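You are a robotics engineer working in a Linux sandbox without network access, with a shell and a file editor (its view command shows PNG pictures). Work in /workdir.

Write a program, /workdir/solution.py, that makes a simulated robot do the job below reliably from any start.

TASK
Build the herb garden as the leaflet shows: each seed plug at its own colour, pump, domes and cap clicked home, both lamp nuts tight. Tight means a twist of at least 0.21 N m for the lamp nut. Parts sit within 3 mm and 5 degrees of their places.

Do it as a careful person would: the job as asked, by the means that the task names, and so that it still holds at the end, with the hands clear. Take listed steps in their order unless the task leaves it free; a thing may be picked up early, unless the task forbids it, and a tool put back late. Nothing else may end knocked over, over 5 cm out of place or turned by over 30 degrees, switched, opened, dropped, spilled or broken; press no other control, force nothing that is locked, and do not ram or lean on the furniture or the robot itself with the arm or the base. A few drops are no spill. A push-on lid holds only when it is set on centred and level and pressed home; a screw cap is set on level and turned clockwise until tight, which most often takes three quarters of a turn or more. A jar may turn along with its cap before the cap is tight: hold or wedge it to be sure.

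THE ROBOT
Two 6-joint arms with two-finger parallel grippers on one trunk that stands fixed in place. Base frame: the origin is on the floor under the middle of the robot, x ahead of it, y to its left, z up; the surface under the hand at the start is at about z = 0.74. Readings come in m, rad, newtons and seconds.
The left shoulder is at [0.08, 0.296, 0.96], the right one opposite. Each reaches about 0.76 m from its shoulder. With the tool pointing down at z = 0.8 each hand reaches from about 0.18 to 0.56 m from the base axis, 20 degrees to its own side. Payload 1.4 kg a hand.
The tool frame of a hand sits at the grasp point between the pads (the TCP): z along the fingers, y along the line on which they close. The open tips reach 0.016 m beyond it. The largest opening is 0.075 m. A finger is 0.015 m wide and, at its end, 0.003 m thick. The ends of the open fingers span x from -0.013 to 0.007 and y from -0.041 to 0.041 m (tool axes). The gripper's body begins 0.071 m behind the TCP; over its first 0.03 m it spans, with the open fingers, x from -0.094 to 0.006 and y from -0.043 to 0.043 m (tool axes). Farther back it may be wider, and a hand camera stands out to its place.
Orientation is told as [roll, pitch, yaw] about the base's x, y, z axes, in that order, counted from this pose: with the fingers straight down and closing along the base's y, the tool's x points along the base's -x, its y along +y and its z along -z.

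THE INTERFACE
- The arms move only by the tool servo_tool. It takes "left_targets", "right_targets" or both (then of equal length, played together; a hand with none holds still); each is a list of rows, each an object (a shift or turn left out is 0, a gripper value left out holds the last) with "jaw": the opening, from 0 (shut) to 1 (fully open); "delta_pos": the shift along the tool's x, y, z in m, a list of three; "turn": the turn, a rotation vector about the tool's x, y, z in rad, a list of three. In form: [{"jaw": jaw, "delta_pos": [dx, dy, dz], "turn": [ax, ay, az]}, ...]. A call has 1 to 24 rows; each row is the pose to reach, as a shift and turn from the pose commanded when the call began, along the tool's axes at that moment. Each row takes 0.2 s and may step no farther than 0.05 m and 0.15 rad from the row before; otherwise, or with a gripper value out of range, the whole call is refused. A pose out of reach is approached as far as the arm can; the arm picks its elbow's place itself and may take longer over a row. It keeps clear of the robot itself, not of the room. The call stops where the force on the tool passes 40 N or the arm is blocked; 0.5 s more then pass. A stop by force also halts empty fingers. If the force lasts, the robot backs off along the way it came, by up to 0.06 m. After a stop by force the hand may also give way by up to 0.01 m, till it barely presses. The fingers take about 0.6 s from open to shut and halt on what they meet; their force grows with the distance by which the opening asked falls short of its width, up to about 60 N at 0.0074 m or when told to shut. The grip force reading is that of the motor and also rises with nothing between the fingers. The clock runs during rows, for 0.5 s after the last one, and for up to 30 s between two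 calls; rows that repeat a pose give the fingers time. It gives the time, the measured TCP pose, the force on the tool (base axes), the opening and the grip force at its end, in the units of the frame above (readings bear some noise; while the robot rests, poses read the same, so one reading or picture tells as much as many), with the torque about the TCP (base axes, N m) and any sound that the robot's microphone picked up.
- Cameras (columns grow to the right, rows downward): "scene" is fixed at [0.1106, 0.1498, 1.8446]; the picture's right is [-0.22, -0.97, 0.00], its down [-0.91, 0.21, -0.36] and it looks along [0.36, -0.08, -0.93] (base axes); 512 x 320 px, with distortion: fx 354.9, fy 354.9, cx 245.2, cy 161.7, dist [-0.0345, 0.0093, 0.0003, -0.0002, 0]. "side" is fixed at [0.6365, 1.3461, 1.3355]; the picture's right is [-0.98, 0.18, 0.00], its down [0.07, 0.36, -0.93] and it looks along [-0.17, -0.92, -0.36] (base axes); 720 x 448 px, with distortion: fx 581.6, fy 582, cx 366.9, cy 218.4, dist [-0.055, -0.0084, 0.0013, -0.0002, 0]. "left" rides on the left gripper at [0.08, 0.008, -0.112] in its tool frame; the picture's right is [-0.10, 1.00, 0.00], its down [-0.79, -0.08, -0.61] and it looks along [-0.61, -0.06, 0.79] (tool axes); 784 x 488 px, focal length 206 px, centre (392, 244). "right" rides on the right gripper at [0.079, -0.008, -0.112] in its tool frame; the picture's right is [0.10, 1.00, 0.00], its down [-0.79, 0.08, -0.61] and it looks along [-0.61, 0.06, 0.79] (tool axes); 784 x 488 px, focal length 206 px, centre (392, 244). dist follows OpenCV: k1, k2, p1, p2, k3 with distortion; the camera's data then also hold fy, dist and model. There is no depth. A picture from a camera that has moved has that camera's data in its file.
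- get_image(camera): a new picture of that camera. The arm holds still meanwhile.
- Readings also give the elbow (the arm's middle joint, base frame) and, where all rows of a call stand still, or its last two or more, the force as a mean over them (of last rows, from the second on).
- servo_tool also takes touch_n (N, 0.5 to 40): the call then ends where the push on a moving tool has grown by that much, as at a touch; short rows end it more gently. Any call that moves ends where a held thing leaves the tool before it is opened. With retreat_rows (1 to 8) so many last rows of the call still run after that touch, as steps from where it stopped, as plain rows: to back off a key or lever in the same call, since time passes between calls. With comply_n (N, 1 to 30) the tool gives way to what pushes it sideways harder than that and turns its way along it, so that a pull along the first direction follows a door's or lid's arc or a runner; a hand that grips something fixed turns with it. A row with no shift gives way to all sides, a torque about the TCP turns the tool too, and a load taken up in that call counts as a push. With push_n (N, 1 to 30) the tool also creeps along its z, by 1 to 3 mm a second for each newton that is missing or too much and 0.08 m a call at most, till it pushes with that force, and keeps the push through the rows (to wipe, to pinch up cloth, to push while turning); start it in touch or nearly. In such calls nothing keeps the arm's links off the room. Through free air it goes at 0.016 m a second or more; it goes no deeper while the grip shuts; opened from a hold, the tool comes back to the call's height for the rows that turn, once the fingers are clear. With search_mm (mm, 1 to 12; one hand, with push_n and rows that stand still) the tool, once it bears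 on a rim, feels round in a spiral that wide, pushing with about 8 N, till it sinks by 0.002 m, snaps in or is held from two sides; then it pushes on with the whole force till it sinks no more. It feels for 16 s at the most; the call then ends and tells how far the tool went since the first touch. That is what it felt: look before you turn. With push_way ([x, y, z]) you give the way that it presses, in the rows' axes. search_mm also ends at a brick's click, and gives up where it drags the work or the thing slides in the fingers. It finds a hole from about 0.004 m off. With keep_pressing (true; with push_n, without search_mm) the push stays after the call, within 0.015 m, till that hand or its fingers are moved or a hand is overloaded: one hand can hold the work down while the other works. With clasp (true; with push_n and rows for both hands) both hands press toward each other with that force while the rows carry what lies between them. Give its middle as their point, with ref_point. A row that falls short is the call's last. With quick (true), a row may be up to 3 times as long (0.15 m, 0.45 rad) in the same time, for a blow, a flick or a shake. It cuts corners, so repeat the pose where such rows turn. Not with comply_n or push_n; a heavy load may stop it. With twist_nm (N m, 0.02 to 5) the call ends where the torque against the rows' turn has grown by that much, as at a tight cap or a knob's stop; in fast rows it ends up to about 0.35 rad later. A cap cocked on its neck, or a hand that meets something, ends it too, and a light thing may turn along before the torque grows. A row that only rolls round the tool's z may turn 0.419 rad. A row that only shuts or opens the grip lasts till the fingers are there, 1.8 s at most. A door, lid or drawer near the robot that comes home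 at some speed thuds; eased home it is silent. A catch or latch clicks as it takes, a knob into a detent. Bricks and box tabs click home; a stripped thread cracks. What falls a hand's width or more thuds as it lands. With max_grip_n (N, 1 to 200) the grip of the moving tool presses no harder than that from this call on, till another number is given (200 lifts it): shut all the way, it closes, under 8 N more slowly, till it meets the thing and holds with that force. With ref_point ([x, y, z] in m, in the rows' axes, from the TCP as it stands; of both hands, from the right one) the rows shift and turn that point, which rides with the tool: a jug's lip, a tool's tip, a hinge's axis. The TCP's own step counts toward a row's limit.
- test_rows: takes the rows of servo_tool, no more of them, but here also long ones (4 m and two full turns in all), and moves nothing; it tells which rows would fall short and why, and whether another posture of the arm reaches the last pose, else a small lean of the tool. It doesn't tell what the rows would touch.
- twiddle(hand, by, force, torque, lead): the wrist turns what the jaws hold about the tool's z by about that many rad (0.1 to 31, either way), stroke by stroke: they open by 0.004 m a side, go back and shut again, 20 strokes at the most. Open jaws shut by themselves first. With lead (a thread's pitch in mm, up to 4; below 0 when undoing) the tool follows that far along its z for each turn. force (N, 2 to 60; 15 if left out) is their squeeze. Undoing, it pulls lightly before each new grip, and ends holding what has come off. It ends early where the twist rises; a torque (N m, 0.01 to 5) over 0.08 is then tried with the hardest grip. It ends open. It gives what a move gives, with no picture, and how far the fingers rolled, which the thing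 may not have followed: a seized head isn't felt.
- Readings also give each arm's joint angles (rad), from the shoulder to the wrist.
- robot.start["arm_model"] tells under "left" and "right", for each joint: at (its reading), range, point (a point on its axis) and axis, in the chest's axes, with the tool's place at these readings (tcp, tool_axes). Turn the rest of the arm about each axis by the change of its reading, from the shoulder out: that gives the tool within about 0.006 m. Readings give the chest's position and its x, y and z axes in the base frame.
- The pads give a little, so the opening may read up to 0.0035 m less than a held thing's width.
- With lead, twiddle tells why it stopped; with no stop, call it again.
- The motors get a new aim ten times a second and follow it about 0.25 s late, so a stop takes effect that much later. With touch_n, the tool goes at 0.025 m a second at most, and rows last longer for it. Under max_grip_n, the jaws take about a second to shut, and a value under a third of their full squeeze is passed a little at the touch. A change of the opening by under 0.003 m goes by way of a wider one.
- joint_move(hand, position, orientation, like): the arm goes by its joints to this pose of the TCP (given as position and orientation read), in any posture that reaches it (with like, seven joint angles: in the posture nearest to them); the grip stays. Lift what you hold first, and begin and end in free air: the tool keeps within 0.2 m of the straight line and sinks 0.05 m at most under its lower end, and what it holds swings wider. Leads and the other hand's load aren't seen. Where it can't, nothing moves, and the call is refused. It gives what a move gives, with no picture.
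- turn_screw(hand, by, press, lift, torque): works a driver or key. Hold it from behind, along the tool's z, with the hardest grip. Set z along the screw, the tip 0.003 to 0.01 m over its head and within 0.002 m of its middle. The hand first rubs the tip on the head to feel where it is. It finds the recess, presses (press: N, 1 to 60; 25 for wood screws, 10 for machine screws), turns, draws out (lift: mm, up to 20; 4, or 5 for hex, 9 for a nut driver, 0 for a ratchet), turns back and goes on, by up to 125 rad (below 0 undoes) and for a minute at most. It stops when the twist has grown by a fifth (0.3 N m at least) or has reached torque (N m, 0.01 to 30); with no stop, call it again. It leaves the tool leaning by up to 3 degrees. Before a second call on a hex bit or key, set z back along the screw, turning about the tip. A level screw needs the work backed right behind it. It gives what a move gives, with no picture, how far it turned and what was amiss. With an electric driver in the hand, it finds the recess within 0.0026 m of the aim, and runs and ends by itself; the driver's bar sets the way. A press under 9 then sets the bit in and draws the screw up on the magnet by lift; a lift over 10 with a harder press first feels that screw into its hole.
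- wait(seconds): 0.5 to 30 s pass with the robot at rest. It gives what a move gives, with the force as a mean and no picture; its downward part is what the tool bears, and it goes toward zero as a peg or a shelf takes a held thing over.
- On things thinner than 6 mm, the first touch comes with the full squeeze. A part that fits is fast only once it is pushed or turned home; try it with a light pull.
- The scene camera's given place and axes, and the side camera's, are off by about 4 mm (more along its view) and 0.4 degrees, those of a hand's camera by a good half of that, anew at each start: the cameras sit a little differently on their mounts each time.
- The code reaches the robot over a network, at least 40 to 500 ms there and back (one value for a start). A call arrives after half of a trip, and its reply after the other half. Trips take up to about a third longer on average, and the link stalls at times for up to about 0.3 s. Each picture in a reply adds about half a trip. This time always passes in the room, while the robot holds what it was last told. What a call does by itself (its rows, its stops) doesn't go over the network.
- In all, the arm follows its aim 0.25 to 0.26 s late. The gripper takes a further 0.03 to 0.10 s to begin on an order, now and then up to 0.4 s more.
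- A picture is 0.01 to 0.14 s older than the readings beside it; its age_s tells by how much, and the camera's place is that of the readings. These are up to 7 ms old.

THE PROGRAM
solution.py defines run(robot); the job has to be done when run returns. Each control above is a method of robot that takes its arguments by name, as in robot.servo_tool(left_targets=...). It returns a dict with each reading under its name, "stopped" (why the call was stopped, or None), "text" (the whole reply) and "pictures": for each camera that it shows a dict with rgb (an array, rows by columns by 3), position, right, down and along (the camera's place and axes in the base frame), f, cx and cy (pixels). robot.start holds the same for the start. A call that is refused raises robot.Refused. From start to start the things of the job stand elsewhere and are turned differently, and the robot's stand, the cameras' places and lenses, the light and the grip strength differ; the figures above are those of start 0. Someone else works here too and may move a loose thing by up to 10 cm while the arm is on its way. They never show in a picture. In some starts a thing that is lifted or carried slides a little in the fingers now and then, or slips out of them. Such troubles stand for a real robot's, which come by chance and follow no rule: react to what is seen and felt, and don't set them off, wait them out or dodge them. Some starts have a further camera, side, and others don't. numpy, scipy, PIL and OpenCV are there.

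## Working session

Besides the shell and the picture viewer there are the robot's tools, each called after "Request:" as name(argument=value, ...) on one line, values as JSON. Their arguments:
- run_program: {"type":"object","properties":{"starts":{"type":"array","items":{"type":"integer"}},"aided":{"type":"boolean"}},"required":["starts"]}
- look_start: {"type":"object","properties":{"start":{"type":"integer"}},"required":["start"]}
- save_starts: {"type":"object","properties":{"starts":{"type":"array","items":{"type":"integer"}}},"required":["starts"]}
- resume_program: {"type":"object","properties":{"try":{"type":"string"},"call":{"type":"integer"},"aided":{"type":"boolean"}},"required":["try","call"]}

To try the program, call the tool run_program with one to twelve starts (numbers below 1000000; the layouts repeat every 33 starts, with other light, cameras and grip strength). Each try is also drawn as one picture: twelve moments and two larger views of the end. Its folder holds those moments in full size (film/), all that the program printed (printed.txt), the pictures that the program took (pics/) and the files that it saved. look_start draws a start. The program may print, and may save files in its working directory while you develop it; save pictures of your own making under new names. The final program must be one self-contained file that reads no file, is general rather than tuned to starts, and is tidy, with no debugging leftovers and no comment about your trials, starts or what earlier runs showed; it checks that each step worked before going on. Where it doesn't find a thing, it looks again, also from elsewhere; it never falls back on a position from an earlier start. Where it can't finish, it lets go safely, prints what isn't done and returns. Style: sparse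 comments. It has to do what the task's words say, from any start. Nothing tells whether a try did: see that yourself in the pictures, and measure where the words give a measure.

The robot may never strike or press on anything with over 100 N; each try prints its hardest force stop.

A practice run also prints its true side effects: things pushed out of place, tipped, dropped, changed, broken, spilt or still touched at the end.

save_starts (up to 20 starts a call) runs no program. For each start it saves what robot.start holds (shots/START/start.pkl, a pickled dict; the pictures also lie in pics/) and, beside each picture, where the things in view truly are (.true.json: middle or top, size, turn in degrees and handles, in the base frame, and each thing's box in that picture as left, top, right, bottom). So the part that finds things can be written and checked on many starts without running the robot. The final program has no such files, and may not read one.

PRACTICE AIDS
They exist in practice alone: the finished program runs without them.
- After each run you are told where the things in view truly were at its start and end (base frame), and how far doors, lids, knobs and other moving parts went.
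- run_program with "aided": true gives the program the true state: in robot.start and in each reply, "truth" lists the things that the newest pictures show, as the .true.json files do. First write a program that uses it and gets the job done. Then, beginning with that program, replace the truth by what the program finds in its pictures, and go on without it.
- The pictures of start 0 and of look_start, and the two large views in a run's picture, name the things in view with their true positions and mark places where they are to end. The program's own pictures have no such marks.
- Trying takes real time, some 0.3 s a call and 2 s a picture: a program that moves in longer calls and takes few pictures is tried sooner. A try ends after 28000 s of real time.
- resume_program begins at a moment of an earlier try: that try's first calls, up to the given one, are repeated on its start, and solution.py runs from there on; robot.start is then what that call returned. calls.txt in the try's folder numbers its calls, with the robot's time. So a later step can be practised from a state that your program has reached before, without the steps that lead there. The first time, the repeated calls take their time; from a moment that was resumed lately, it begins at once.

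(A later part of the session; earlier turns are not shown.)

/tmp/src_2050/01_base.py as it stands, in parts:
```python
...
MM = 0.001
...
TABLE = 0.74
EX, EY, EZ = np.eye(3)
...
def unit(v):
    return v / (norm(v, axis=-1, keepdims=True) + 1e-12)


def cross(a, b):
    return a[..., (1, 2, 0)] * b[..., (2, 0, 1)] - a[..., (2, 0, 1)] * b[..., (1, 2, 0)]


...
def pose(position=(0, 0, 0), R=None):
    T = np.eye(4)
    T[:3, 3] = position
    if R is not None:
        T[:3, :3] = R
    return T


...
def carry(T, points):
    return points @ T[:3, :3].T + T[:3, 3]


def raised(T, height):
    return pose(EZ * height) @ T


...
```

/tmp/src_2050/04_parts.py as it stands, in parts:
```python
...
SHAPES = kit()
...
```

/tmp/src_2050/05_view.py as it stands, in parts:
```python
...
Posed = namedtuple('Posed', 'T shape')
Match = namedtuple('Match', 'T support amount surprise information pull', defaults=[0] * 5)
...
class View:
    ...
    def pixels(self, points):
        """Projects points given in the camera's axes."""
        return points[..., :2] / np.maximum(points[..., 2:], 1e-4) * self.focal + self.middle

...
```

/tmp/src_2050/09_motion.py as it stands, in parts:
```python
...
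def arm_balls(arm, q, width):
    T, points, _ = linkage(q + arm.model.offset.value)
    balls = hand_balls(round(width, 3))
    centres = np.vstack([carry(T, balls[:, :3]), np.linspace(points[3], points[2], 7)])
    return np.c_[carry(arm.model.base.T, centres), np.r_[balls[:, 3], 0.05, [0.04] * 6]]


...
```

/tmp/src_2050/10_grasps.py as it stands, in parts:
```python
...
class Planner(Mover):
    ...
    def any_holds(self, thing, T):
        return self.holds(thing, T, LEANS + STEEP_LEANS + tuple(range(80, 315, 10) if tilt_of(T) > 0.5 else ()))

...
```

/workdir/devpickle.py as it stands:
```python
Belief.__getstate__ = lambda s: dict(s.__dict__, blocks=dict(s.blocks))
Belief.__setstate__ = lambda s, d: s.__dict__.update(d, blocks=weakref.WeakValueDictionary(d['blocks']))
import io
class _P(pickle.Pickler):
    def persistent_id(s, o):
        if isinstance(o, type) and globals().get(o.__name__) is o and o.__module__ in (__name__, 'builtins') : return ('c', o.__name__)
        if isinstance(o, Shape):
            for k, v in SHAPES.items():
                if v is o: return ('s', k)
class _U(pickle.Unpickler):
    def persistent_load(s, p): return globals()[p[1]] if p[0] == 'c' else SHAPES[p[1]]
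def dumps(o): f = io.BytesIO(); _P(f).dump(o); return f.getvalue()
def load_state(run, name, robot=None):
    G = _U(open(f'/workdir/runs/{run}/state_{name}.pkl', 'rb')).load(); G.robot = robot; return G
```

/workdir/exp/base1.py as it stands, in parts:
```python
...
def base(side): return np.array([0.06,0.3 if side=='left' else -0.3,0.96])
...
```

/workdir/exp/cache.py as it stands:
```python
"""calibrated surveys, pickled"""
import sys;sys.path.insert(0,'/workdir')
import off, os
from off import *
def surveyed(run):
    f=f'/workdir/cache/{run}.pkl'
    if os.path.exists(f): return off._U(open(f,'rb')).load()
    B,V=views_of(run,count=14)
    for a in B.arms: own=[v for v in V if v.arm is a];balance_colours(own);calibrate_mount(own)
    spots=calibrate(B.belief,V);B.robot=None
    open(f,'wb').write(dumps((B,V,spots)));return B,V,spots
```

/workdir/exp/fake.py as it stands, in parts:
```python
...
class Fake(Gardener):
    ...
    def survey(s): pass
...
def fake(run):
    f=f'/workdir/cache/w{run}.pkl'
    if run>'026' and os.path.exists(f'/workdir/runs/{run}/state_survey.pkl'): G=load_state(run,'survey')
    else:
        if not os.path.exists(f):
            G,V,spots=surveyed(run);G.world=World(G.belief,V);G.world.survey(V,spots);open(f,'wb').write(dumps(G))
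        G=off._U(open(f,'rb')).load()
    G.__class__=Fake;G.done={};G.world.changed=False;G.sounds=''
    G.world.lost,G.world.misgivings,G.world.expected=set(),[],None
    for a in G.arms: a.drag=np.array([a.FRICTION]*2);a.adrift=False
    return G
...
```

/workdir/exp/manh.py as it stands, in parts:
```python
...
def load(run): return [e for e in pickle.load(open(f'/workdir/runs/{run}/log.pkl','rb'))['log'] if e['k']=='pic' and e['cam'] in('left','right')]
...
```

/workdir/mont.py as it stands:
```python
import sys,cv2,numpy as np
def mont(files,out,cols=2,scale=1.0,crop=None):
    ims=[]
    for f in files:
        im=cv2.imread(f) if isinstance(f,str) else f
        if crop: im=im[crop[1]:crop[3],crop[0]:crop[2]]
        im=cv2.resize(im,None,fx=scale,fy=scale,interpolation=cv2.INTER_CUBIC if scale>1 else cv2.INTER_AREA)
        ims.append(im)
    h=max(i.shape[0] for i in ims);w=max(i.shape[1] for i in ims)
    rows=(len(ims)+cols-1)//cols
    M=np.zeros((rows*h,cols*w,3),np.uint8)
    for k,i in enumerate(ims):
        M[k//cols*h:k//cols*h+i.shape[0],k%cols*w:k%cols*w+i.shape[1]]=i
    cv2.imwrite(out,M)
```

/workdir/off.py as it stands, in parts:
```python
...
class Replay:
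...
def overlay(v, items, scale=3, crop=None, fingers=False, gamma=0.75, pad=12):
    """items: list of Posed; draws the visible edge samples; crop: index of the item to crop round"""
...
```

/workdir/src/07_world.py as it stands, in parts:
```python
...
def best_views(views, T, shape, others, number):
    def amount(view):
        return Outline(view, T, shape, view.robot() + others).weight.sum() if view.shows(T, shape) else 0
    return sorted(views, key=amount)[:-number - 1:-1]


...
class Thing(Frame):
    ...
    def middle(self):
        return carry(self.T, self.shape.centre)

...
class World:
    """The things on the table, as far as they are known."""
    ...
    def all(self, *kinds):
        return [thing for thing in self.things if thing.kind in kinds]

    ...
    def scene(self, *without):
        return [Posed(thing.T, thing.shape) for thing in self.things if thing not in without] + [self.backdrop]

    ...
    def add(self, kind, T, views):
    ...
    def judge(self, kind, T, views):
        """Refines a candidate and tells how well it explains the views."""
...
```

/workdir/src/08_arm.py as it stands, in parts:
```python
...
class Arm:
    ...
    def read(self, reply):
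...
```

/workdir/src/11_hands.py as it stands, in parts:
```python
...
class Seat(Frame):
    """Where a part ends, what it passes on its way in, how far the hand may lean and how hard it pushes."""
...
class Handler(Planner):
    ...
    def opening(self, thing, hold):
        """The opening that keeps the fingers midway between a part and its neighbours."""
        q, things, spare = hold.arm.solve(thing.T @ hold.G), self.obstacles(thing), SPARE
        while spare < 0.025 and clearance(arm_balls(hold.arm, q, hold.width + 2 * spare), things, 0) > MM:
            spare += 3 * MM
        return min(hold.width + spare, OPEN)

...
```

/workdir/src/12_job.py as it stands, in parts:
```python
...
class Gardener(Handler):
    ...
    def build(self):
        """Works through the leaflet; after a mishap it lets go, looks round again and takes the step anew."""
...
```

```bash
cd /workdir && sed -i "s/run>'026' and/run>'027' and/" exp/fake.py && cat exp/det.py | head -40; time (cat exp/surveys.txt | xargs -P2 -n4 timeout 560 python exp/det.py 2>&1 | cut -c1-150 > /tmp/det.txt); sort /tmp/det.txt | head -60
```

```text
import sys;sys.path.insert(0,'/workdir')
import off
from off import *
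from cache import surveyed
log=[];off.dbg=lambda *a:log.append(a)
off.dbg2=lambda *a:a[0]=='pin' and not a[1] and log.append(('found','NOPIN',0,'0!'))
if '-v' in sys.argv: off.dbg2=print;sys.argv.remove('-v')
for run in sys.argv[1:]:
    B,V,spots=surveyed(run);t1=time.process_time();W=World(B.belief,V);log.clear();W.survey(V,spots)
    B.world=W;open(f'/workdir/cache/w{run}.pkl','wb').write(dumps(B))
    P=[];Q=[];N=[]
    for k,T,t in true_things(int(run.split('start')[1])):
        c=W.all(k)
        if c: f=min(c,key=lambda f:norm(f.middle-t['centre']));P.append(f.middle);Q.append(t['centre']);N.append((k,wrap(yaw_of(f.T)/DEG-t['yaw'],SYMMETRY[k]) if k in SYMMETRY else 0))
    P=np.array(P);Q=np.array(Q);A=cv2.estimateAffinePartial2D(P[:,:2]*1000,Q[:,:2]*1000)[0];E=np.c_[P[:,:2]*1000@A[:,:2].T+A[:,2],P[:,2]*1000]-Q*1000
    print(run[9:],'L%d t%.0f'%(int(run[9:])%33,time.process_time()-t1),'miss',*[k for k in KINDS if W.missing(k)],'| weak',' '.join(l[1][:5]+l[3][1:] for l in log if l[0]=='found' and (l[3]<'0.48' or l[1]=='rack')),*['%.2f,%.2f'%tuple(r.T[:2,3]) for r in W.all('rack')],
      '| dz %.1f'%np.median(E[:,2]),*['%s%s%s'%(k,e.round().astype(int).tolist() if norm(e)<30 else q[:2],'y%d'%y if abs(y)>2 else '') for (k,y),e,q in zip(N,E,Q) if norm(e)>3 or abs(y)>3],flush=True)
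0 L0 t10 miss | weak rack.80 0.47,-0.17 | dz 0.1
1 L1 t10 miss | weak rack.96 0.46,-0.27 | dz 0.0
10 L10 t8 miss | weak NOPIN! rack.71 0.51,-0.23 | dz -0.3 bar[2, -1, -6]
106 L7 t9 miss | weak rack.91 chive.47 0.51,-0.23 | dz -0.2
108 L9 t10 miss | weak rack.72 baske.34 0.40,-0.17 | dz -0.2
110 L11 t8 miss | weak rack.80 0.44,-0.33 | dz -0.1
111 L12 t7 miss | weak rack.91 0.40,-0.33 | dz -0.1
112 L13 t14 miss | weak rack.86 dill.34 0.46,-0.27 | dz -0.1
113 L14 t10 miss | weak rack.64 0.48,-0.26 | dz -0.3 bar[3, -9, 0]
114 L15 t12 miss | weak rack.73 thyme.39 0.52,-0.12 | dz -0.2
115 L16 t7 miss | weak rack.88 0.48,-0.23 | dz -0.2
116 L17 t8 miss | weak rack.94 0.51,-0.27 | dz -0.2
117 L18 t8 miss | weak rack.89 0.46,-0.22 | dz -0.2
118 L19 t12 miss | weak rack.96 basil.47 chive.40 0.50,-0.28 | dz -0.2
119 L20 t9 miss | weak rack.80 baske.30 0.38,-0.24 | dz -0.1
121 L22 t10 miss | weak rack.85 thyme.46 0.45,-0.32 | dz -0.2
122 L23 t9 miss | weak rack.98 chive.43 0.43,-0.27 | dz -0.1
123 L24 t8 miss | weak rack.70 0.49,-0.19 | dz -0.2
124 L25 t9 miss | weak rack.78 thyme.42 0.50,-0.33 | dz -0.3
125 L26 t8 miss | weak rack.85 basil.46 0.43,-0.29 | dz -0.1
126 L27 t9 miss | weak rack.86 0.49,-0.33 | dz -0.2
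127 L28 t8 miss | weak rack.80 0.58,-0.15 | dz -0.1
128 L29 t8 miss | weak rack.81 0.46,-0.23 | dz -0.2
129 L30 t8 miss | weak rack.87 0.47,-0.28 | dz -0.2
130 L31 t7 miss | weak rack.88 chive.46 0.44,-0.33 | dz -0.1
131 L32 t7 miss | weak rack.92 0.46,-0.22 | dz -0.2
134 L2 t7 miss | weak rack.85 0.46,-0.27 | dz -0.2
141 L9 t9 miss | weak rack.71 baske.31 0.40,-0.17 | dz -0.2
142 L10 t7 miss | weak rack.79 0.52,-0.23 | dz -0.2
144 L12 t7 miss | weak rack.96 0.40,-0.33 | dz -0.1
152 L20 t9 miss | weak rack.79 baske.44 chive.42 baske.46 0.38,-0.24 | dz -0.2 basket[0.256 0.542]
165 L0 t8 miss | weak rack.84 0.47,-0.17 | dz 0.0
173 L8 t9 miss | weak rack.95 baske.38 0.41,-0.23 | dz 0.0
178 L13 t12 miss | weak rack.98 dill.34 0.46,-0.27 | dz -0.1
182 L17 t8 miss | weak rack.94 0.51,-0.27 | dz -0.2
186 L21 t10 miss | weak rack.99 chive.44 0.45,-0.28 | dz -0.1
190 L25 t9 miss | weak rack.74 0.49,-0.33 | dz -0.3
21 L21 t9 miss | weak rack.95 chive.46 0.45,-0.28 | dz -0.2
3 L3 t9 miss | weak rack.90 0.46,-0.23 | dz 0.0
35 L2 t8 miss | weak rack.89 thyme.42 0.46,-0.27 | dz -0.1
4 L4 t8 miss | weak rack.85 chive.47 basil.45 0.42,-0.34 | dz -0.1
41 L8 t11 miss | weak rack.89 baske.42 0.41,-0.23 | dz 0.0
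71 L5 t9 miss | weak rack.79 thyme.43 0.45,-0.28 | dz -0.2
72 L6 t10 miss | weak rack.96 chive.47 0.46,-0.26 | dz -0.2
8 L8 t10 miss | weak rack.96 baske.41 0.41,-0.23 | dz 0.0
real	3m38.985s
user	6m42.735s
sys	0m4.237s
```

```bash
cd /workdir && python - <<'E'
import sys
seen=set();out=[]
for r in open('exp/surveys.txt').read().split():
    L=int(r.split('start')[1])%33
    if L not in seen or r=='026_start178': seen.add(L);out.append(r)
open('exp/layouts.txt','w').write('\n'.join(out)+'\n');print(len(out))
E
time (cat exp/layouts.txt | xargs -P2 -n3 timeout 400 python exp/fake.py 2>&1 | sed -E 's/basket/bk/g; s/basil|thyme|dill|chive/pl/g; s/dome/do/g; s/0[0-9][0-9]_start//' > /tmp/fake.txt); cut -c1-330 /tmp/fake.txt
```

```text
34
MISHAP the bar cannot be lifted over the posts ['build:370', 'build:362', 'mount_bar:165']
10 sim 769 cpu 14 [ 0.47 -0.  ] [10, 10] pl:r10 v pump:l20 v cap:r10 v nut:r10 v nut:r10 v T-7 T-7 pump:l20 deck:l20 bk:l10 bk:l57 bk:l30 bk:l40 pl:l10 pl:r30 pl:r50 pl:r10 do:r10 v do:l10 do:r10 v do:l10 do:r10 T-3 do:r30 v do:r10 cap:r20 T-2 post:r50 v post:l20 T-0 post:r20
4 sim 888 cpu 11 [ 0.42 -0.05] [20, 10] pump:l10 v cap:l10 v nut:l10 v nut:r10 v pump:r10 deck:l20 T-2 bk:l10 bk:l10 bk:l50 bk:l40 pl:r20 pl:r10 pl:r40 pl:r10 do:r20 do:r10 T-0 do:r50 v do:r10 T-3 do:r10 cap:l20 T-2 post:r30 T-0 v post:l10 post:r40 [10, 10] nut:l10 nut:r10 s24 s24 s23 s23
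0 sim 999 cpu 17 [0.44 0.06] [10, 20] pl:r10 v pump:l10 v cap:l10 v nut:r10 v nut:r10 v T1 T1 pump:l10 deck:l10 bk:l50 bk:l30 bk:l10 bk:l20 pl:l10 pl:r30 pl:r130 v pl:r70 pl:r10 do:r10 v do:l10 do:r10 v do:l10 do:r10 do:r40 v do:r10 T-0 cap:l10 T-2 post:r20 v post:l50 post:r40 [10, 10] T-0 nut:r10 v T-4 nut:l20 nut:r10 s22 s22 s
1 sim 962 cpu 15 [ 0.42 -0.  ] [10, 30] pl:r10 v pl:r270 v pump:l10 v cap:l10 v nut:r10 v T1 nut:r10 T1 v pump:l10 deck:l10 bk:l30 bk:l20 bk:l40 bk:l10 pl:r10 pl:r50 pl:r20 pl:r30 do:r10 do:r10 do:r20 do:r40 v do:l10 cap:l10 T-2 post:r30 T-1 post:r40 v post:l10 [10, 10] T-3 nut:r10 nut:r10 v T-7 nut:l10 T1 T-3 s22 s22 s23 s23
21 sim 911 cpu 14 [ 0.44 -0.  ] [20, 10] pump:l10 v cap:l10 v nut:r10 v nut:l10 v pump:l10 deck:l10 T-4 bk:l30 bk:l10 bk:l20 bk:l30 pl:r30 pl:r30 pl:r270 v pl:r-45 pl:r10 do:r10 v do:l10 do:r20 do:r20 do:r10 T-1 T0 cap:l10 T-1 post:r40 v post:l10 T-0 post:r10 [20, 10] T-1 nut:l10 nut:r10 s21 s21 s22 s22
MISHAP there is no free way for the arm ['build:370', 'build:362', 'fit:318', 'deliver:286', 'set_down:156', 'go:128', 'route:111']
3 sim 845 cpu 23 [ 0.42 -0.  ] [20, 10] pl:r10 v pl:r10 v pump:l10 v cap:l10 v nut:r10 v nut:r10 v pump:l10 deck:l10 bk:l10 bk:l20 bk:l50 bk:l30 pl:l10 pl:r20 pl:r120 v T-4 pl:r70 pl:r10 do:r10 v do:l10 do:r20 do:r10 do:r40 v do:r10 cap:l10 T-2 post:r50 v post:l10 post:r20 [10, 10] T-4 T-1 nut:r10 v v v
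MISHAP there is no free way for the arm ['build:370', 'build:362', 'fit:318', 'deliver:286', 'set_down:156', 'go:128', 'route:111']
8 sim 860 cpu 23 [ 0.41 -0.  ] [10, 10] pl:r10 v pump:l10 v cap:l10 v nut:l10 v nut:r10 v pump:r10 deck:l10 bk:l10 bk:l10 bk:l20 bk:l30 pl:l10 pl:r20 pl:r10 pl:r270 v T1 pl:r70 do:r10 v do:l10 do:r20 do:r10 do:r30 v do:r10 cap:l10 T-2 post:r10 v post:l10 post:r10 [10, 10] nut:l20 T-8 T-3 nut:l10 v v v
35 sim 976 cpu 16 [ 0.42 -0.  ] [10, 10] pl:r10 v pump:r10 v cap:l10 v nut:r20 v T-1 nut:r10 v pump:r10 deck:l10 T-5 bk:l40 bk:l10 bk:l20 bk:l63 v bk:r10 pl:r30 pl:r20 pl:r40 pl:r10 do:r10 v do:l10 do:r20 do:r30 v do:r10 do:r10 cap:r10 T-1 post:r50 v post:l10 post:r50 [10, 20] T-2 T-2 nut:r10 v T-6 nut:l10 T-2 nut:r10 s23 s23 s2
MISHAP the do cannot be gripped where it is ['build:370', 'build:362', 'fit:312', 'plan:112']
71 sim 501 cpu 9 [0.41 0.01] [10, 10] pump:l10 v cap:l10 v nut:r10 v T-5 nut:r10 T-4 v pump:l10 deck:l10 T-6 bk:l20 bk:l10 bk:l10 bk:l30 pl:r10 pl:r10 pl:r40 pl:r30 do:r10 do:r10 do:r20
72 sim 940 cpu 15 [ 0.43 -0.  ] [10, 10] pl:r10 v pump:l20 v cap:l10 v nut:r10 v T-5 nut:r10 T-1 v pump:l10 deck:l10 T-3 bk:l10 bk:l10 bk:l20 bk:l30 pl:l10 pl:r30 pl:r20 pl:r10 do:r10 v do:l10 do:r20 do:r30 v do:r10 do:r10 cap:l10 T-2 post:r50 T-0 v post:l10 post:r20 [20, 10] T-1 nut:r10 v T-7 nut:l10 T-0 T-1 nut:r10 s21 s21 s21
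106 sim 932 cpu 13 [ 0.48 -0.  ] [20, 20] pl:r10 v pump:l10 v cap:l10 v nut:l10 v nut:r20 v pump:l20 deck:l30 bk:l10 bk:l10 bk:l30 bk:l40 pl:l10 pl:r30 pl:r20 pl:r10 do:r10 v T-2 do:l10 do:r10 v do:l10 do:r10 do:r30 T-0 v T-4 do:r10 cap:l20 T-2 post:r40 T-1 v post:l30 post:r50 [20, -20] nut:l20 T-6 T-5 nut:r20 s21 s21 s20 s20
108 sim 907 cpu 11 [0.41 0.05] [10, 10] pl:r10 v pump:l10 v cap:l10 v nut:l10 v nut:r10 v pump:l10 deck:l10 bk:l10 bk:l50 bk:l10 bk:l20 pl:l10 pl:r30 pl:r10 pl:r10 do:r10 v do:l10 do:r20 T-7 do:r10 do:r10 T1 T-3 cap:l10 T-1 post:r10 v post:l50 post:r10 [10, 10] nut:l10 nut:r10 s23 s23 s24 s24
MISHAP the do cannot be gripped where it is ['build:370', 'build:362', 'fit:312', 'plan:112']
113 sim 565 cpu 9 [ 0.47 -0.  ] [20, 10] bk:l10 v pump:l10 v cap:l10 v nut:r10 v T1 nut:r10 T1 v T-5 T-4 pump:l20 deck:l20 bk:l10 bk:l10 bk:l30 bk:l40 pl:r40 pl:r30 pl:r50 pl:r10 do:r10 v do:l10 do:r10 v do:l10 do:r10
MISHAP the do cannot be gripped where it is ['build:370', 'build:362', 'fit:312', 'plan:112']
114 sim 425 cpu 7 [0.49 0.1 ] [10, 30] pl:r10 v pl:r30 v cap:l10 v nut:l20 v T-1 nut:r20 v pump:l10 deck:l10 bk:l50 bk:l10 bk:l20 bk:l20 pl:l50 pl:r50 pl:r57 pl:r20 T-4
MISHAP there is no free way for the arm ['build:370', 'build:362', 'fit:318', 'deliver:286', 'set_down:156', 'go:128', 'route:111']
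115 sim 771 cpu 16 [ 0.43 -0.  ] [10, 20] pump:l10 v cap:l10 v nut:r10 v nut:r10 v pump:l10 deck:l10 bk:l10 bk:l50 bk:l20 bk:l30 pl:r30 pl:r20 pl:r20 pl:r10 do:r10 v T-0 do:l10 do:r20 do:r30 T-1 v do:r10 do:r10 T-0 T-3 cap:l10 T-2 post:r20 T-0 v post:l57 post:r40 [10, 0] T-4 nut:r10 v v v
110 sim 914 cpu 14 [ 0.45 -0.02] [10, 10] pump:l10 v cap:r10 v nut:r10 v nut:r10 v T-3 T-3 pump:r10 deck:l20 T0 bk:l40 bk:l10 bk:l30 bk:l40 pl:r30 pl:r20 pl:r10 pl:r10 do:r40 v do:l10 do:r20 T-4 do:r10 do:r10 T-4 T1 cap:r10 T-1 post:r40 v post:l10 T-0 post:r10 [10, 10] nut:r10 v nut:l10 nut:r10 s21 s21 s22 s22
111 sim 893 cpu 10 [ 0.41 -0.04] [10, 10] pl:r10 v pump:r10 v cap:l10 v nut:l10 v nut:r10 v T1 T0 pump:r10 deck:l10 T-2 bk:l10 bk:l10 bk:l30 bk:l30 pl:l10 pl:r10 pl:r30 pl:r10 do:r20 do:r10 do:r10 do:r40 v do:r10 cap:l10 T-2 post:r10 T-0 v post:l10 post:r20 [10, -10] nut:l10 nut:r10 s25 s25 s21 s21
MISHAP there is no free way for the arm ['build:370', 'build:362', 'fit:318', 'deliver:286', 'set_down:156', 'go:128', 'route:111']
112 sim 814 cpu 19 [ 0.43 -0.01] [10, 10] pl:r10 v pl:r40 v T-4 pump:l10 v cap:r10 v nut:r10 v T-3 nut:r10 v pump:l10 deck:l10 T1 bk:l10 bk:l10 bk:l40 bk:l30 pl:l10 pl:r20 pl:r10 pl:r10 do:r10 v do:l10 do:r20 do:r40 v do:r10 do:r10 T-2 T-4 cap:r10 T-2 post:r40 v post:l10 T-0 post:r10 [10, 10] T-0 nut:r10 v v v
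116 sim 956 cpu 12 [ 0.51 -0.  ] [30, 30] bk:l10 v pump:l10 v cap:l20 v nut:r20 v T-0 nut:r10 T-5 v pump:l20 deck:l30 bk:l10 bk:l20 bk:l30 bk:l40 pl:r40 pl:r30 pl:r50 pl:r20 do:r10 v do:l10 do:r20 T-3 v do:l20 do:r40 T-4 v T-3 do:r20 do:r10 cap:l20 T-2 post:r20 v post:l30 post:r40 [10, 30] T-1 nut:r10 v nut:l20 nut:r20 s20 s20 s
117 sim 908 cpu 11 [ 0.46 -0.  ] [10, 10] pl:r10 v pump:l10 v cap:l10 v nut:l10 v nut:r20 T-0 v T-5 T-6 pump:l10 deck:l10 bk:l30 bk:l10 bk:l20 bk:l30 pl:l10 pl:r30 pl:r10 pl:r10 do:r10 v do:l10 do:r20 do:r10 do:r30 v T-3 do:r10 cap:l10 T-2 post:r10 v post:l20 post:r20 [10, 30] T-0 nut:l10 nut:r20 s22 s22 s20 s20
MISHAP the do cannot be gripped where it is ['build:370', 'build:362', 'fit:312', 'plan:112']
118 sim 381 cpu 5 [0.47 0.03] [10, 10] pump:l10 v cap:l10 v nut:r10 v T-5 pump:l10 deck:l10 T-6 bk:l57 T-4 T-3 bk:l40 bk:l20 bk:l30 pl:r40 pl:r30 pl:r20 pl:r10
119 sim 921 cpu 10 [ 0.41 -0.  ] [10, 10] pl:l10 v pump:l10 v cap:r10 v nut:l10 v nut:r10 v pump:r10 deck:l10 bk:l30 bk:l20 bk:l10 bk:l10 pl:r10 pl:r10 pl:r30 pl:l20 do:r10 do:r10 T1 T1 do:r20 do:r10 T-2 v do:l10 cap:r10 T-2 post:r10 T-0 post:r30 v T-3 post:l40 [10, 10] nut:r10 nut:l10 s23 s23 s21 s21
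MISHAP there is no free way for the arm ['build:370', 'build:362', 'fit:318', 'deliver:286', 'set_down:156', 'go:128', 'route:111']
121 sim 884 cpu 18 [ 0.42 -0.  ] [20, 10] pl:r10 v bk:l10 v pump:l20 v cap:r10 v T-6 nut:r10 T-4 v T-0 nut:r10 v pump:r10 deck:l10 bk:r10 bk:l20 bk:l10 bk:l10 pl:r10 pl:r10 pl:r20 pl:l40 do:r10 do:r10 do:r40 v do:l10 do:r10 v do:l10 cap:r10 T-2 post:r40 post:r30 v post:l10 [10, 10] T-1 nut:r10 nut:r10 v v v
122 sim 926 cpu 9 [ 0.42 -0.  ] [10, 10] pl:r10 v pump:l10 v cap:r10 v nut:r10 v nut:l10 T-0 v pump:r10 deck:l10 bk:l30 bk:l10 bk:l30 bk:l30 pl:l10 pl:r20 pl:r40 pl:r10 do:r10 v do:l10 do:r20 T-4 do:r40 v do:r10 do:r10 T-1 T-2 cap:r10 T-2 post:r40 v post:l10 T-0 post:r40 [0, 10] nut:l10 nut:r10 s25 s25 s22 s22
123 sim 960 cpu 10 [0.46 0.04] [20, 20] pl:r10 v pl:r10 T-1 v pump:l10 v cap:l10 v nut:l20 v nut:r10 v pump:l10 deck:l10 bk:l10 bk:l10 bk:l20 bk:l30 pl:l10 pl:r30 pl:r40 pl:r10 do:r10 v do:l10 do:r10 T-8 v do:l10 do:r10 do:r50 v do:r10 cap:l10 T-2 post:r10 v post:l50 post:r30 [-10, 10] T-3 T-1 nut:l20 nut:r10 s21 s21 s22 s22
124 sim 938 cpu 14 [ 0.46 -0.  ] [20, 10] pump:l10 v cap:r10 v T-3 nut:r10 T-1 v nut:r10 v pump:l10 deck:l50 v deck:l10 bk:l10 bk:l10 bk:l20 bk:l30 pl:r30 pl:r30 pl:r10 pl:r10 do:r10 v do:l10 do:r20 do:r10 do:r30 v T-5 do:r10 cap:r10 T-1 T-2 post:r40 v post:l10 post:r20 [-10, 10] nut:r10 T1 v T-11 nut:l10 T-10 nut:r10 s22 s22 s2
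125 sim 974 cpu 14 [ 0.41 -0.  ] [10, 10] pl:r10 v bk:l10 v pump:l10 v cap:l20 v nut:r10 v nut:r10 v pump:l10 deck:l10 bk:l10 bk:l30 bk:l20 bk:l30 pl:r30 pl:r20 pl:r30 pl:r10 do:r10 v do:l10 do:r20 T-3 do:r10 T1 T1 do:r40 v T-0 do:r10 T-1 cap:l10 T-2 post:r40 v post:l10 post:r30 [10, 10] T-1 T-1 nut:r10 v T-5 nut:l10 T-4 nut:r10
MISHAP there is no free way for the arm ['build:370', 'build:362', 'fit:318', 'deliver:286', 'set_down:156', 'go:128', 'route:111']
126 sim 887 cpu 22 [ 0.45 -0.02] [40, 20] pl:r10 v pl:r10 v bk:l10 v pump:l10 v cap:r10 v nut:r10 v T-4 nut:r10 T-5 v pump:r10 deck:l20 T-5 bk:r30 bk:l30 bk:l10 bk:l10 pl:r10 pl:r10 pl:r30 pl:r30 do:r10 do:r10 T-1 do:r40 v do:l10 do:r10 v T0 do:l10 cap:r10 T-2 post:r20 post:r40 v post:l10 [0, 10] nut:r10 nut:r10 v v v
MISHAP there is no free way for the arm ['build:370', 'build:362', 'fit:314', 'pick:107', 'grasp:16', 'grasp:80', 'go:128', 'route:111']
127 sim 455 cpu 7 [0.48 0.07] [10, 20] pump:l10 v cap:l10 v nut:r20 v nut:l10 v pump:l10 deck:l10 bk:l30 bk:l10 bk:l20 bk:l30 pl:r50 pl:r40 pl:r30 pl:r20 do:r10 v do:l10 do:r20
128 sim 881 cpu 9 [ 0.41 -0.  ] [10, 10] pump:l10 v cap:r10 v nut:l10 v nut:r10 v T-2 T-7 pump:l10 deck:l10 bk:l40 bk:l10 bk:l10 bk:l30 pl:r30 pl:r20 pl:r10 pl:r10 do:r10 v do:l10 do:r20 do:r10 do:r10 cap:l10 T-2 post:r40 v post:l40 post:r30 [10, 10] T-3 T-1 nut:l10 nut:r10 s25 s25 s21 s21
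MISHAP there is no free way for the arm ['build:370', 'build:362', 'fit:318', 'deliver:286', 'set_down:156', 'go:128', 'route:111']
178 sim 814 cpu 20 [ 0.43 -0.01] [10, 10] pl:r10 v pl:r40 v T-4 pump:l10 v cap:r10 v nut:r10 v T-4 nut:r10 v pump:l10 deck:l10 T1 bk:l10 bk:l10 bk:l40 bk:l30 pl:l10 pl:r20 pl:r10 pl:r10 do:r10 v do:l10 do:r20 do:r40 v do:r10 do:r10 T-2 T-0 cap:r10 T-2 post:r40 v post:l10 T-0 post:r10 [10, 10] T-0 nut:r10 v v v
129 sim 921 cpu 14 [ 0.43 -0.  ] [10, 10] pump:l10 v cap:l10 v nut:r10 v nut:r10 v pump:l10 deck:l10 T-5 bk:r50 T-0 bk:l10 bk:l30 bk:l30 pl:r30 pl:r20 pl:r10 pl:r10 do:r10 v T-0 do:l10 do:r20 do:r10 T-1 do:r10 T-1 T-1 cap:l10 T-2 post:r50 v post:l10 post:r20 [20, 10] T-2 nut:r10 v T-10 nut:l20 T-10 nut:r10 s21 s21 s23 s23
130 sim 947 cpu 18 [ 0.41 -0.04] [10, 10] pl:r10 v pump:r10 v cap:r10 v nut:r10 v nut:r10 v T-5 T-11 pump:r10 deck:l10 T-6 bk:l30 bk:l20 bk:l10 bk:l20 pl:r10 pl:r10 pl:r10 pl:r20 do:r10 do:r10 do:r30 v do:l10 do:r20 T-3 T-3 cap:r10 T-0 post:r10 post:r30 v post:l10 [10, 10] T-0 nut:r10 nut:r10 v T-12 nut:l10 T-3 s25 s25 s23 s23
MISHAP there is no free way for the arm ['build:370', 'build:362', 'fit:318', 'deliver:286', 'set_down:156', 'go:128', 'route:111']
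131 sim 795 cpu 15 [ 0.43 -0.  ] [10, 10] pl:r10 v pump:l10 v cap:l10 v nut:r10 v nut:r10 v pump:l10 deck:l10 bk:l30 bk:l30 bk:l20 bk:l30 pl:l10 pl:r50 pl:r20 pl:r10 do:r10 v do:l10 do:r20 do:r10 do:r40 v do:r10 cap:l10 T-1 post:r10 v post:l57 post:r10 [10, 20] T-4 nut:r10 v v v
real	4m14.783s
user	7m48.748s
sys	0m0.759s
```

```bash
cd /workdir && cat > /tmp/t4.py <<'E'
import sys;sys.path[:0]=['/workdir','/workdir/exp']
import off
from off import *
from cache import surveyed
off.dbg=lambda *a:None
B,V,spots=surveyed('026_start152');W=World(B.belief,V)
off.dbg2=lambda *a: 'basket' in a[:2] and print(*a) if isinstance(a[0],str) and a[0]!='pin' and (a[0]=='basket' or isinstance(a[1],str)) else None
W.survey(V,spots);print(W.bounds)
T=pose((0.256,0.542,TABLE));s,T=W.judge('basket',T,V);print(s,T[:3,3])
ims=[]
for P in [T]+[t.T for t in W.all('basket')][2:]:
    print(P[:3,3])
    ims+=[cv2.resize(overlay(v,[Posed(P,SHAPES['basket'])]+W.scene(),200,0),(200,200)) for v in best_views(V,P,SHAPES['basket'],W.scene(),5)]
cv2.imwrite('v/a.png',np.vstack([np.hstack(ims[i:i+5]) for i in range(0,len(ims),5)]))
E
timeout 200 python /tmp/t4.py
```

```text
basket [0.4575 0.4375] 0.4955267
    basket [0.4588 0.4375 0.7402] support 0.87 alike 0.65 amount 304
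basket [0.485  0.5175] 0.4890268
    basket [0.4843 0.5166 0.7406] support 0.89 alike 0.72 amount 302
basket [0.275 0.325] 0.25868598
    basket [0.2757 0.3247 0.7405] support 0.81 alike 0.56 amount 239
basket [ 0.7775 -0.275 ] 0.25087222
basket [ 0.49 -0.3 ] 0.23669963
    basket [ 0.4893 -0.3031  0.7384] support 0.41 alike 0.57 amount 293
basket [ 0.6325 -0.2   ] 0.22789957
    basket [ 0.6397 -0.2056  0.7386] support 0.21 alike 0.34 amount 109
basket [0.2775 0.54  ] 0.22311851
    basket [0.2756 0.5447 0.7398] support 0.76 alike 0.44 amount 87
basket [ 0.6025 -0.29  ] 0.22021751
    basket [ 0.6029 -0.2951  0.7388] support 0.39 alike 0.58 amount 246
basket [0.2725 0.1825] 0.21994378
basket [ 0.265 -0.09 ] 0.21512237
basket [0.69   0.1475] 0.21511465
basket [0.2725 0.15  ] 0.20871992
basket [0.7775 0.14  ] 0.20403095
basket [ 0.63  -0.165] 0.20258942
    basket [ 0.6273 -0.1628  0.739 ] support 0.38 alike 0.46 amount 40
basket [0.4575 0.4375] 0.49907693
basket [0.485  0.5175] 0.4936066
basket [0.275 0.325] 0.25791672
basket [ 0.7775 -0.275 ] 0.25242844
basket [ 0.49 -0.3 ] 0.23244232
basket [ 0.6325 -0.2   ] 0.227976
    basket [ 0.6361 -0.205   0.7405] support 0.19 alike 0.40 amount 96
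basket [0.275 0.54 ] 0.2248857
    basket [0.2751 0.5445 0.7401] support 0.75 alike 0.44 amount 85
basket [ 0.6025 -0.29  ] 0.21714035
basket [ 0.265 -0.09 ] 0.2165491
basket [0.6875 0.15  ] 0.21310626
basket [0.2725 0.1825] 0.21243918
basket [ 0.63  -0.165] 0.2046076
    basket [ 0.6271 -0.1668  0.7376] support 0.37 alike 0.38 amount 50
basket [0.7775 0.14  ] 0.20408385
basket [0.2725 0.15  ] 0.19983397
basket [ 0.265  -0.1175] 0.19830379
basket [ 0.47 -0.12] 0.18215658
    basket [ 0.4704 -0.1206  0.74  ] support 0.13 alike 0.23 amount 283
basket [ 0.63   -0.0775] 0.18109535
    basket [ 0.6219 -0.079   0.7391] support 0.62 alike 0.92 amount 20
[[ 0.235 -0.545]
 [ 0.875  0.595]]
    basket [0.2534 0.5435 0.7393] support 0.36 alike 0.42 amount 60
0.1397074669158065 [0.2534 0.5435 0.7393]
[0.2534 0.5435 0.7393]
[0.2753 0.3253 0.74  ]
[ 0.6215 -0.0784  0.74  ]
```

```bash
cd /workdir && cat > exp/top.py <<'E'
import sys;sys.path[:0]=['/workdir','/workdir/exp']
import off
from fake import *
def top(G,s=600):
    im=np.full((int(.72*s),int(1.3*s),3),255,np.uint8);px=lambda p:np.int32(np.c_[(0.65-p[:,1])*s,(0.9-p[:,0])*s])
    b=G.world.bounds;cv2.rectangle(im,*map(tuple,px(b).tolist()),(200,220,240),-1)
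    for t in sorted(G.world.things,key=lambda t:t.middle[2]):
        for so in t.shape.solids:
            h=cv2.convexHull(px(carry(t.T,so.body.corners)));cv2.fillConvexPoly(im,h,[float(x) for x in np.nan_to_num(so.colour,nan=220)[::-1]]);cv2.polylines(im,[h],True,(0,0,0))
    for a in G.arms:
        for r in (.476,.56,.64,.7): cv2.circle(im,tuple(px(a.model.base.T[None,:3,3])[0].tolist()),int(r*s),(255,160,160))
        for p in px(arm_balls(a,a.q,a.width)): cv2.circle(im,tuple(p.tolist()),1,(0,0,255))
    return im
def until_fail(run):
    off.dbg=lambda *a:None;off.fit=fit;G=fake(run);off.fit=lambda v,T,*a:Match(raised(T,0.005),1)
    try: G.build()
    except Mishap as e: print(run,e)
    return G
if __name__=='__main__':
    ims=[]
    for run in sys.argv[1:]:
        G=until_fail(run);ims.append(top(G,520))
        for t in G.world.all('dome'):
            if not t.parent: print(t.T[:3,3],'r %.3f'%norm((t.T-G.right.model.base.T)[:2,3]),len(G.any_holds(t,t.T)))
    ims+=[ims[0]*0]*(len(ims)%2)
    cv2.imwrite('/workdir/v/b.png',np.vstack([np.hstack(ims[i:i+2]) for i in range(0,len(ims),2)]))
E
timeout 300 python exp/top.py 022_start71 024_start113 024_start114 024_start118 025_start127 024_start115
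```

```text
022_start71 the dome cannot be gripped where it is
[ 0.7657 -0.3154  0.74  ] r 0.695 0
024_start113 the dome cannot be gripped where it is
[ 0.7436 -0.3753  0.7399] r 0.696 0
024_start114 the dome cannot be gripped where it is
[ 0.47   -0.2231  0.74  ] r 0.419 45
[ 0.5635 -0.215   0.74  ] r 0.512 28
[ 0.3583 -0.2146  0.74  ] r 0.312 96
[ 0.7132 -0.1015  0.74  ] r 0.684 0
024_start118 the dome cannot be gripped where it is
[ 0.3557 -0.4242  0.74  ] r 0.309 83
[ 0.4477 -0.3473  0.74  ] r 0.377 76
[ 0.7511 -0.2524  0.7399] r 0.678 0
[ 0.5684 -0.3696  0.74  ] r 0.499 42
025_start127 there is no free way for the arm
[ 0.3836 -0.3016  0.74  ] r 0.322 85
[ 0.7895 -0.1483  0.74  ] r 0.744 0
[ 0.5817 -0.2516  0.74  ] r 0.522 19
024_start115 there is no free way for the arm
```

View /workdir/v/a.png

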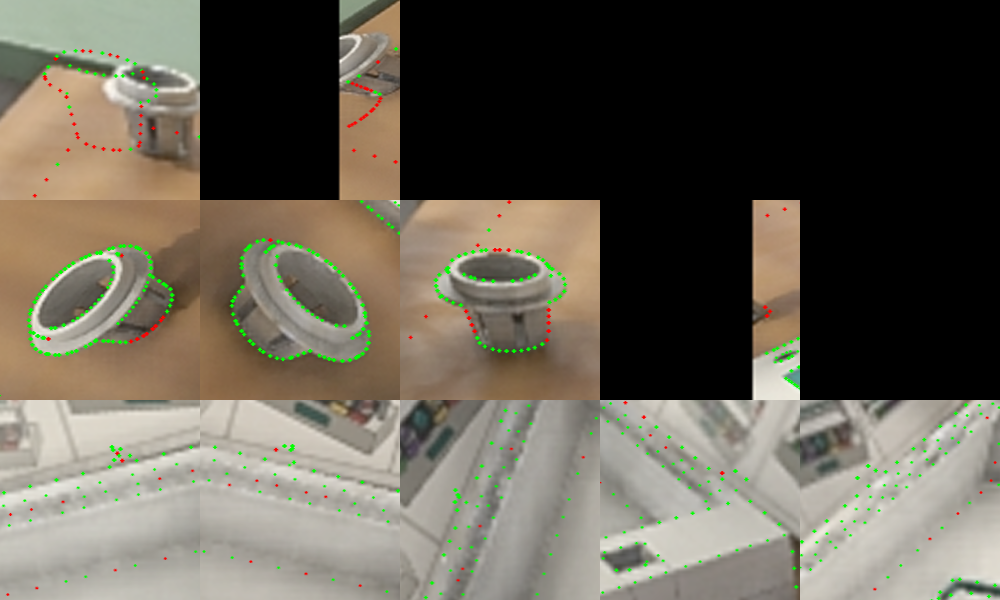

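View /workdir/v/b.png

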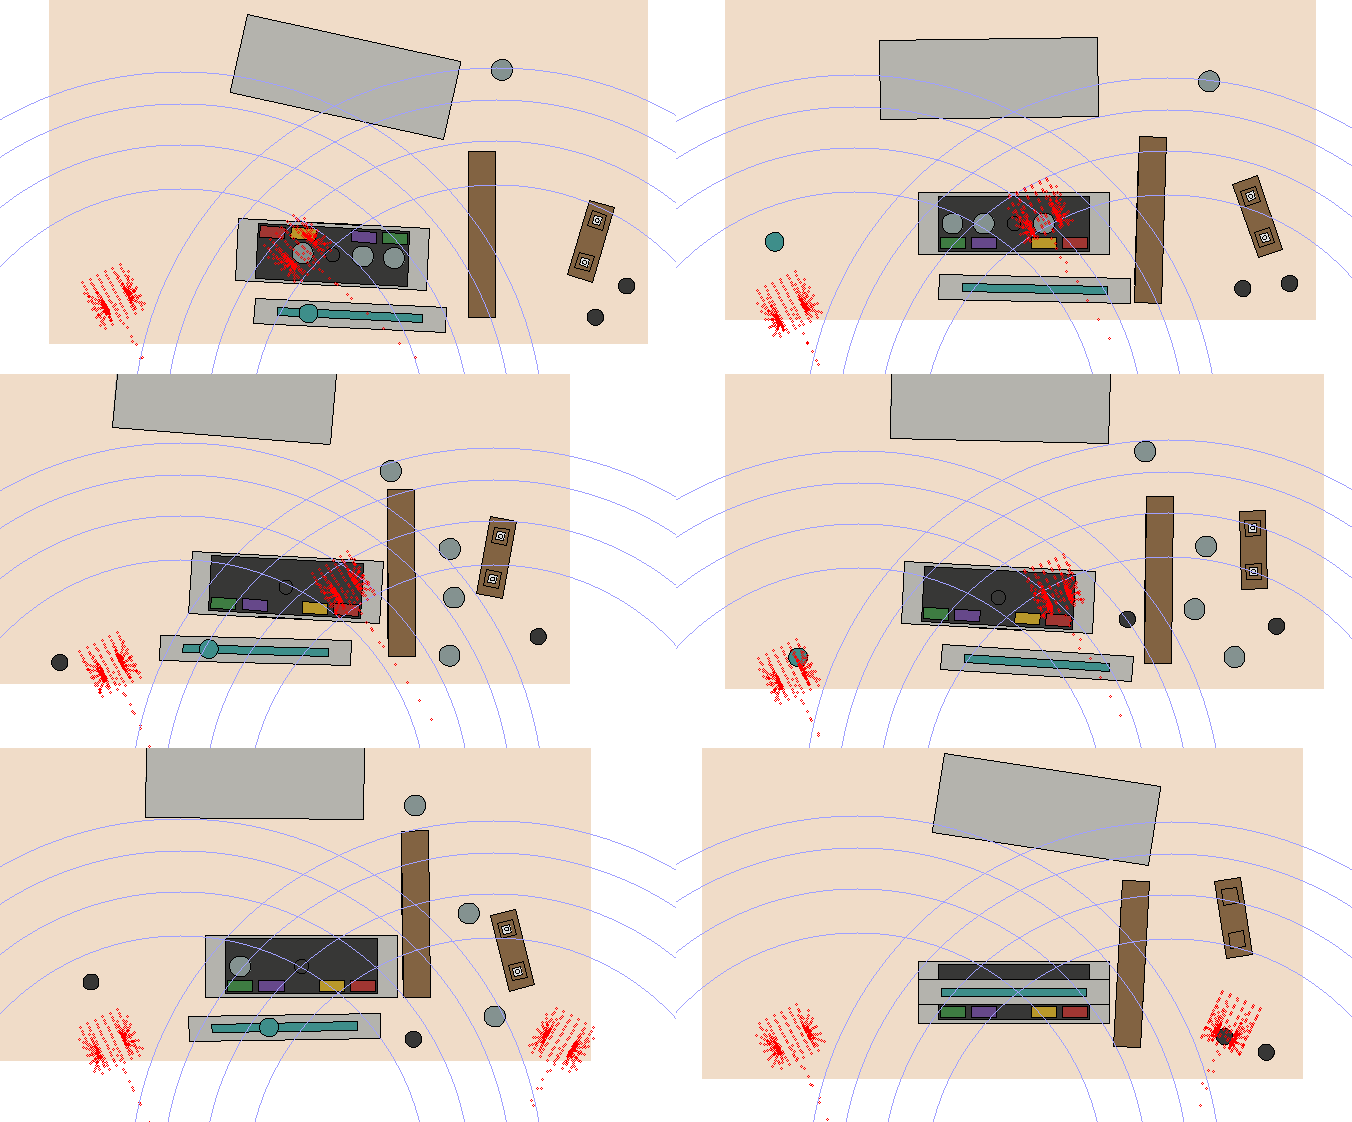

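```bash
cd /workdir
cat > /tmp/t5.py <<'E'
import sys;sys.path[:0]=['/workdir','/workdir/exp']
import off
from off import *
from cache import surveyed
ims=[]
for run in ('026_start152','024_start113'):
  B,V,spots=surveyed(run)
  c=[]
  for v in V:
    H=v.hands[1][0].T;p=carry(inv(v.T)@H,np.array([80,0,-116])*MM);uv=v.pixels(p)
    if p[2]>0.03 and (np.abs(uv-v.middle)<v.middle-25).all(): c.append((norm(p),v,H,uv,p))
  for d,v,H,uv,p in sorted(c,key=lambda e:e[0])[:3]:
    r=v.focal*0.09/p[2];s=200/r;M=np.array([[s,0,200-s*uv[0]],[0,s,200-s*uv[1]]])
    im=cv2.warpAffine((255*(v.rgb[...,::-1]/255.)**.55).astype(np.uint8),M,(400,400),flags=cv2.INTER_CUBIC)
    a=unit(cross(p,EZ));b=unit(cross(p,a))
    for t in np.linspace(0,6.28,24):
        x=M@np.r_[v.pixels(p+0.026*(a*np.cos(t)+b*np.sin(t))),1];cv2.circle(im,tuple(int(k) for k in x),1,(0,0,255),-1)
    ims.append(im);print(d,carry(inv(H),v.T[:3,3]))
im=cv2.imread('start0/pics/000_side.png');ims=(ims+[ims[0]*0]*5)[:5]+[cv2.resize((255*(im[90:250,410:570]/255.)**.55).astype(np.uint8),(400,400),interpolation=cv2.INTER_CUBIC)]
cv2.imwrite('v/a.png',np.vstack([np.hstack(ims[:3]),np.hstack(ims[3:])]))
E
timeout 100 python /tmp/t5.py
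```

```text
0.6340910707497023 [-0.2322  0.5511 -0.1468]
0.6372532348826413 [-0.2587 -0.5392 -0.1411]
0.631648049506754 [-0.2181 -0.5568 -0.1273]
```

View /workdir/v/a.png

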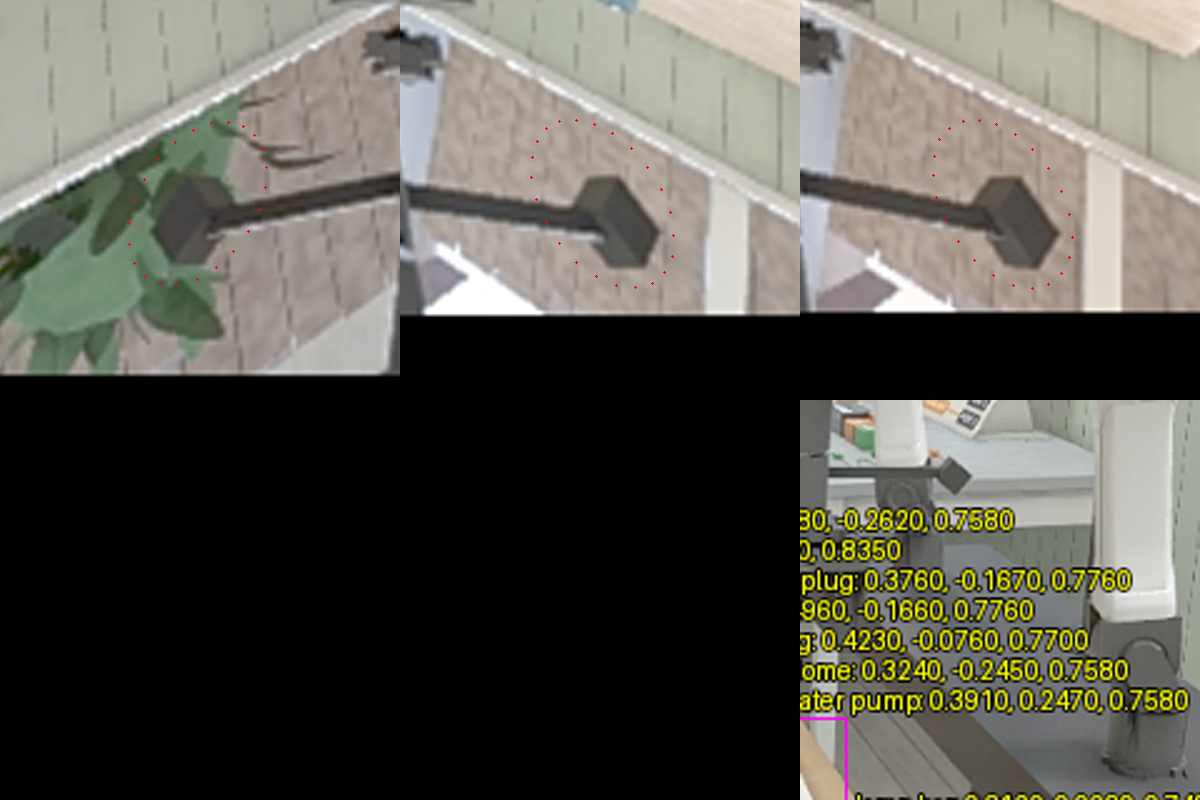

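```bash
cd /workdir && cat > /tmp/t5.py <<'E'
import sys;sys.path[:0]=['/workdir','/workdir/exp']
import off
from off import *
ims=[]
for run in ('026_start134','026_start144'):
  f=open(f'runs/{run}/views.pkl','rb');V=[]
  try:
    while 1: V.append(pickle.load(f))
  except EOFError: pass
  R=Replay(run);c=[]
  for a,b in zip(V,V[1:]):
    if b[0]==a[0]+1 and a[1]!=b[1]:
      for s,o in ((a,b),(b,a)):
        C=inv(s[2])@o[2];p=C[:3,3]
        if p[2]>0.02 and abs(p[0]/p[2])<1.8 and abs(p[1]/p[2])<1.1: c.append((norm(p),s,C))
  c=sorted(c,key=lambda e:e[0])
  for d,s,C in c[:1]+c[len(c)//2:][:1]+c[-1:]:
    pic=R.L[s[0]][2]['pictures'][s[1]];px=lambda p:p[...,:2]/p[...,2:]*pic['f']+(pic['cx']-.5,pic['cy']-.5)
    uv=px(C[:3,3]);r=pic['f']*0.04/C[2,3];k=200/r;M=np.array([[k,0,200-k*uv[0]],[0,k,200-k*uv[1]]])
    im=cv2.warpAffine((255*(cv2.imread(R.files[s[0]])/255.)**.55).astype(np.uint8),M,(400,400),flags=cv2.INTER_CUBIC)
    for x in px(carry(C,np.array(list(itertools.product((-11,11),(-11,11),(-20,-2))))*MM)): cv2.circle(im,tuple(int(k) for k in M@np.r_[x,1]),2,(0,0,255),-1)
    ims.append(im);print(d,inv(C)[:3,3])
ims=(ims+[ims[0]*0]*5)[:6]
cv2.imwrite('v/a.png',np.vstack([np.hstack(ims[:3]),np.hstack(ims[3:])]))
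E
timeout 100 python /tmp/t5.py
```

```text
0.5191352521879761 [0.0475 0.3491 0.3812]
0.5210490041163999 [0.0468 0.3501 0.383 ]
0.5246033598140156 [-0.0497  0.3593  0.379 ]
0.3839024494102969 [ 0.049  -0.3513 -0.1469]
0.3843975462844197 [ 0.0549 -0.3495 -0.1502]
0.3843975462844197 [ 0.0549 -0.3495 -0.1502]
```

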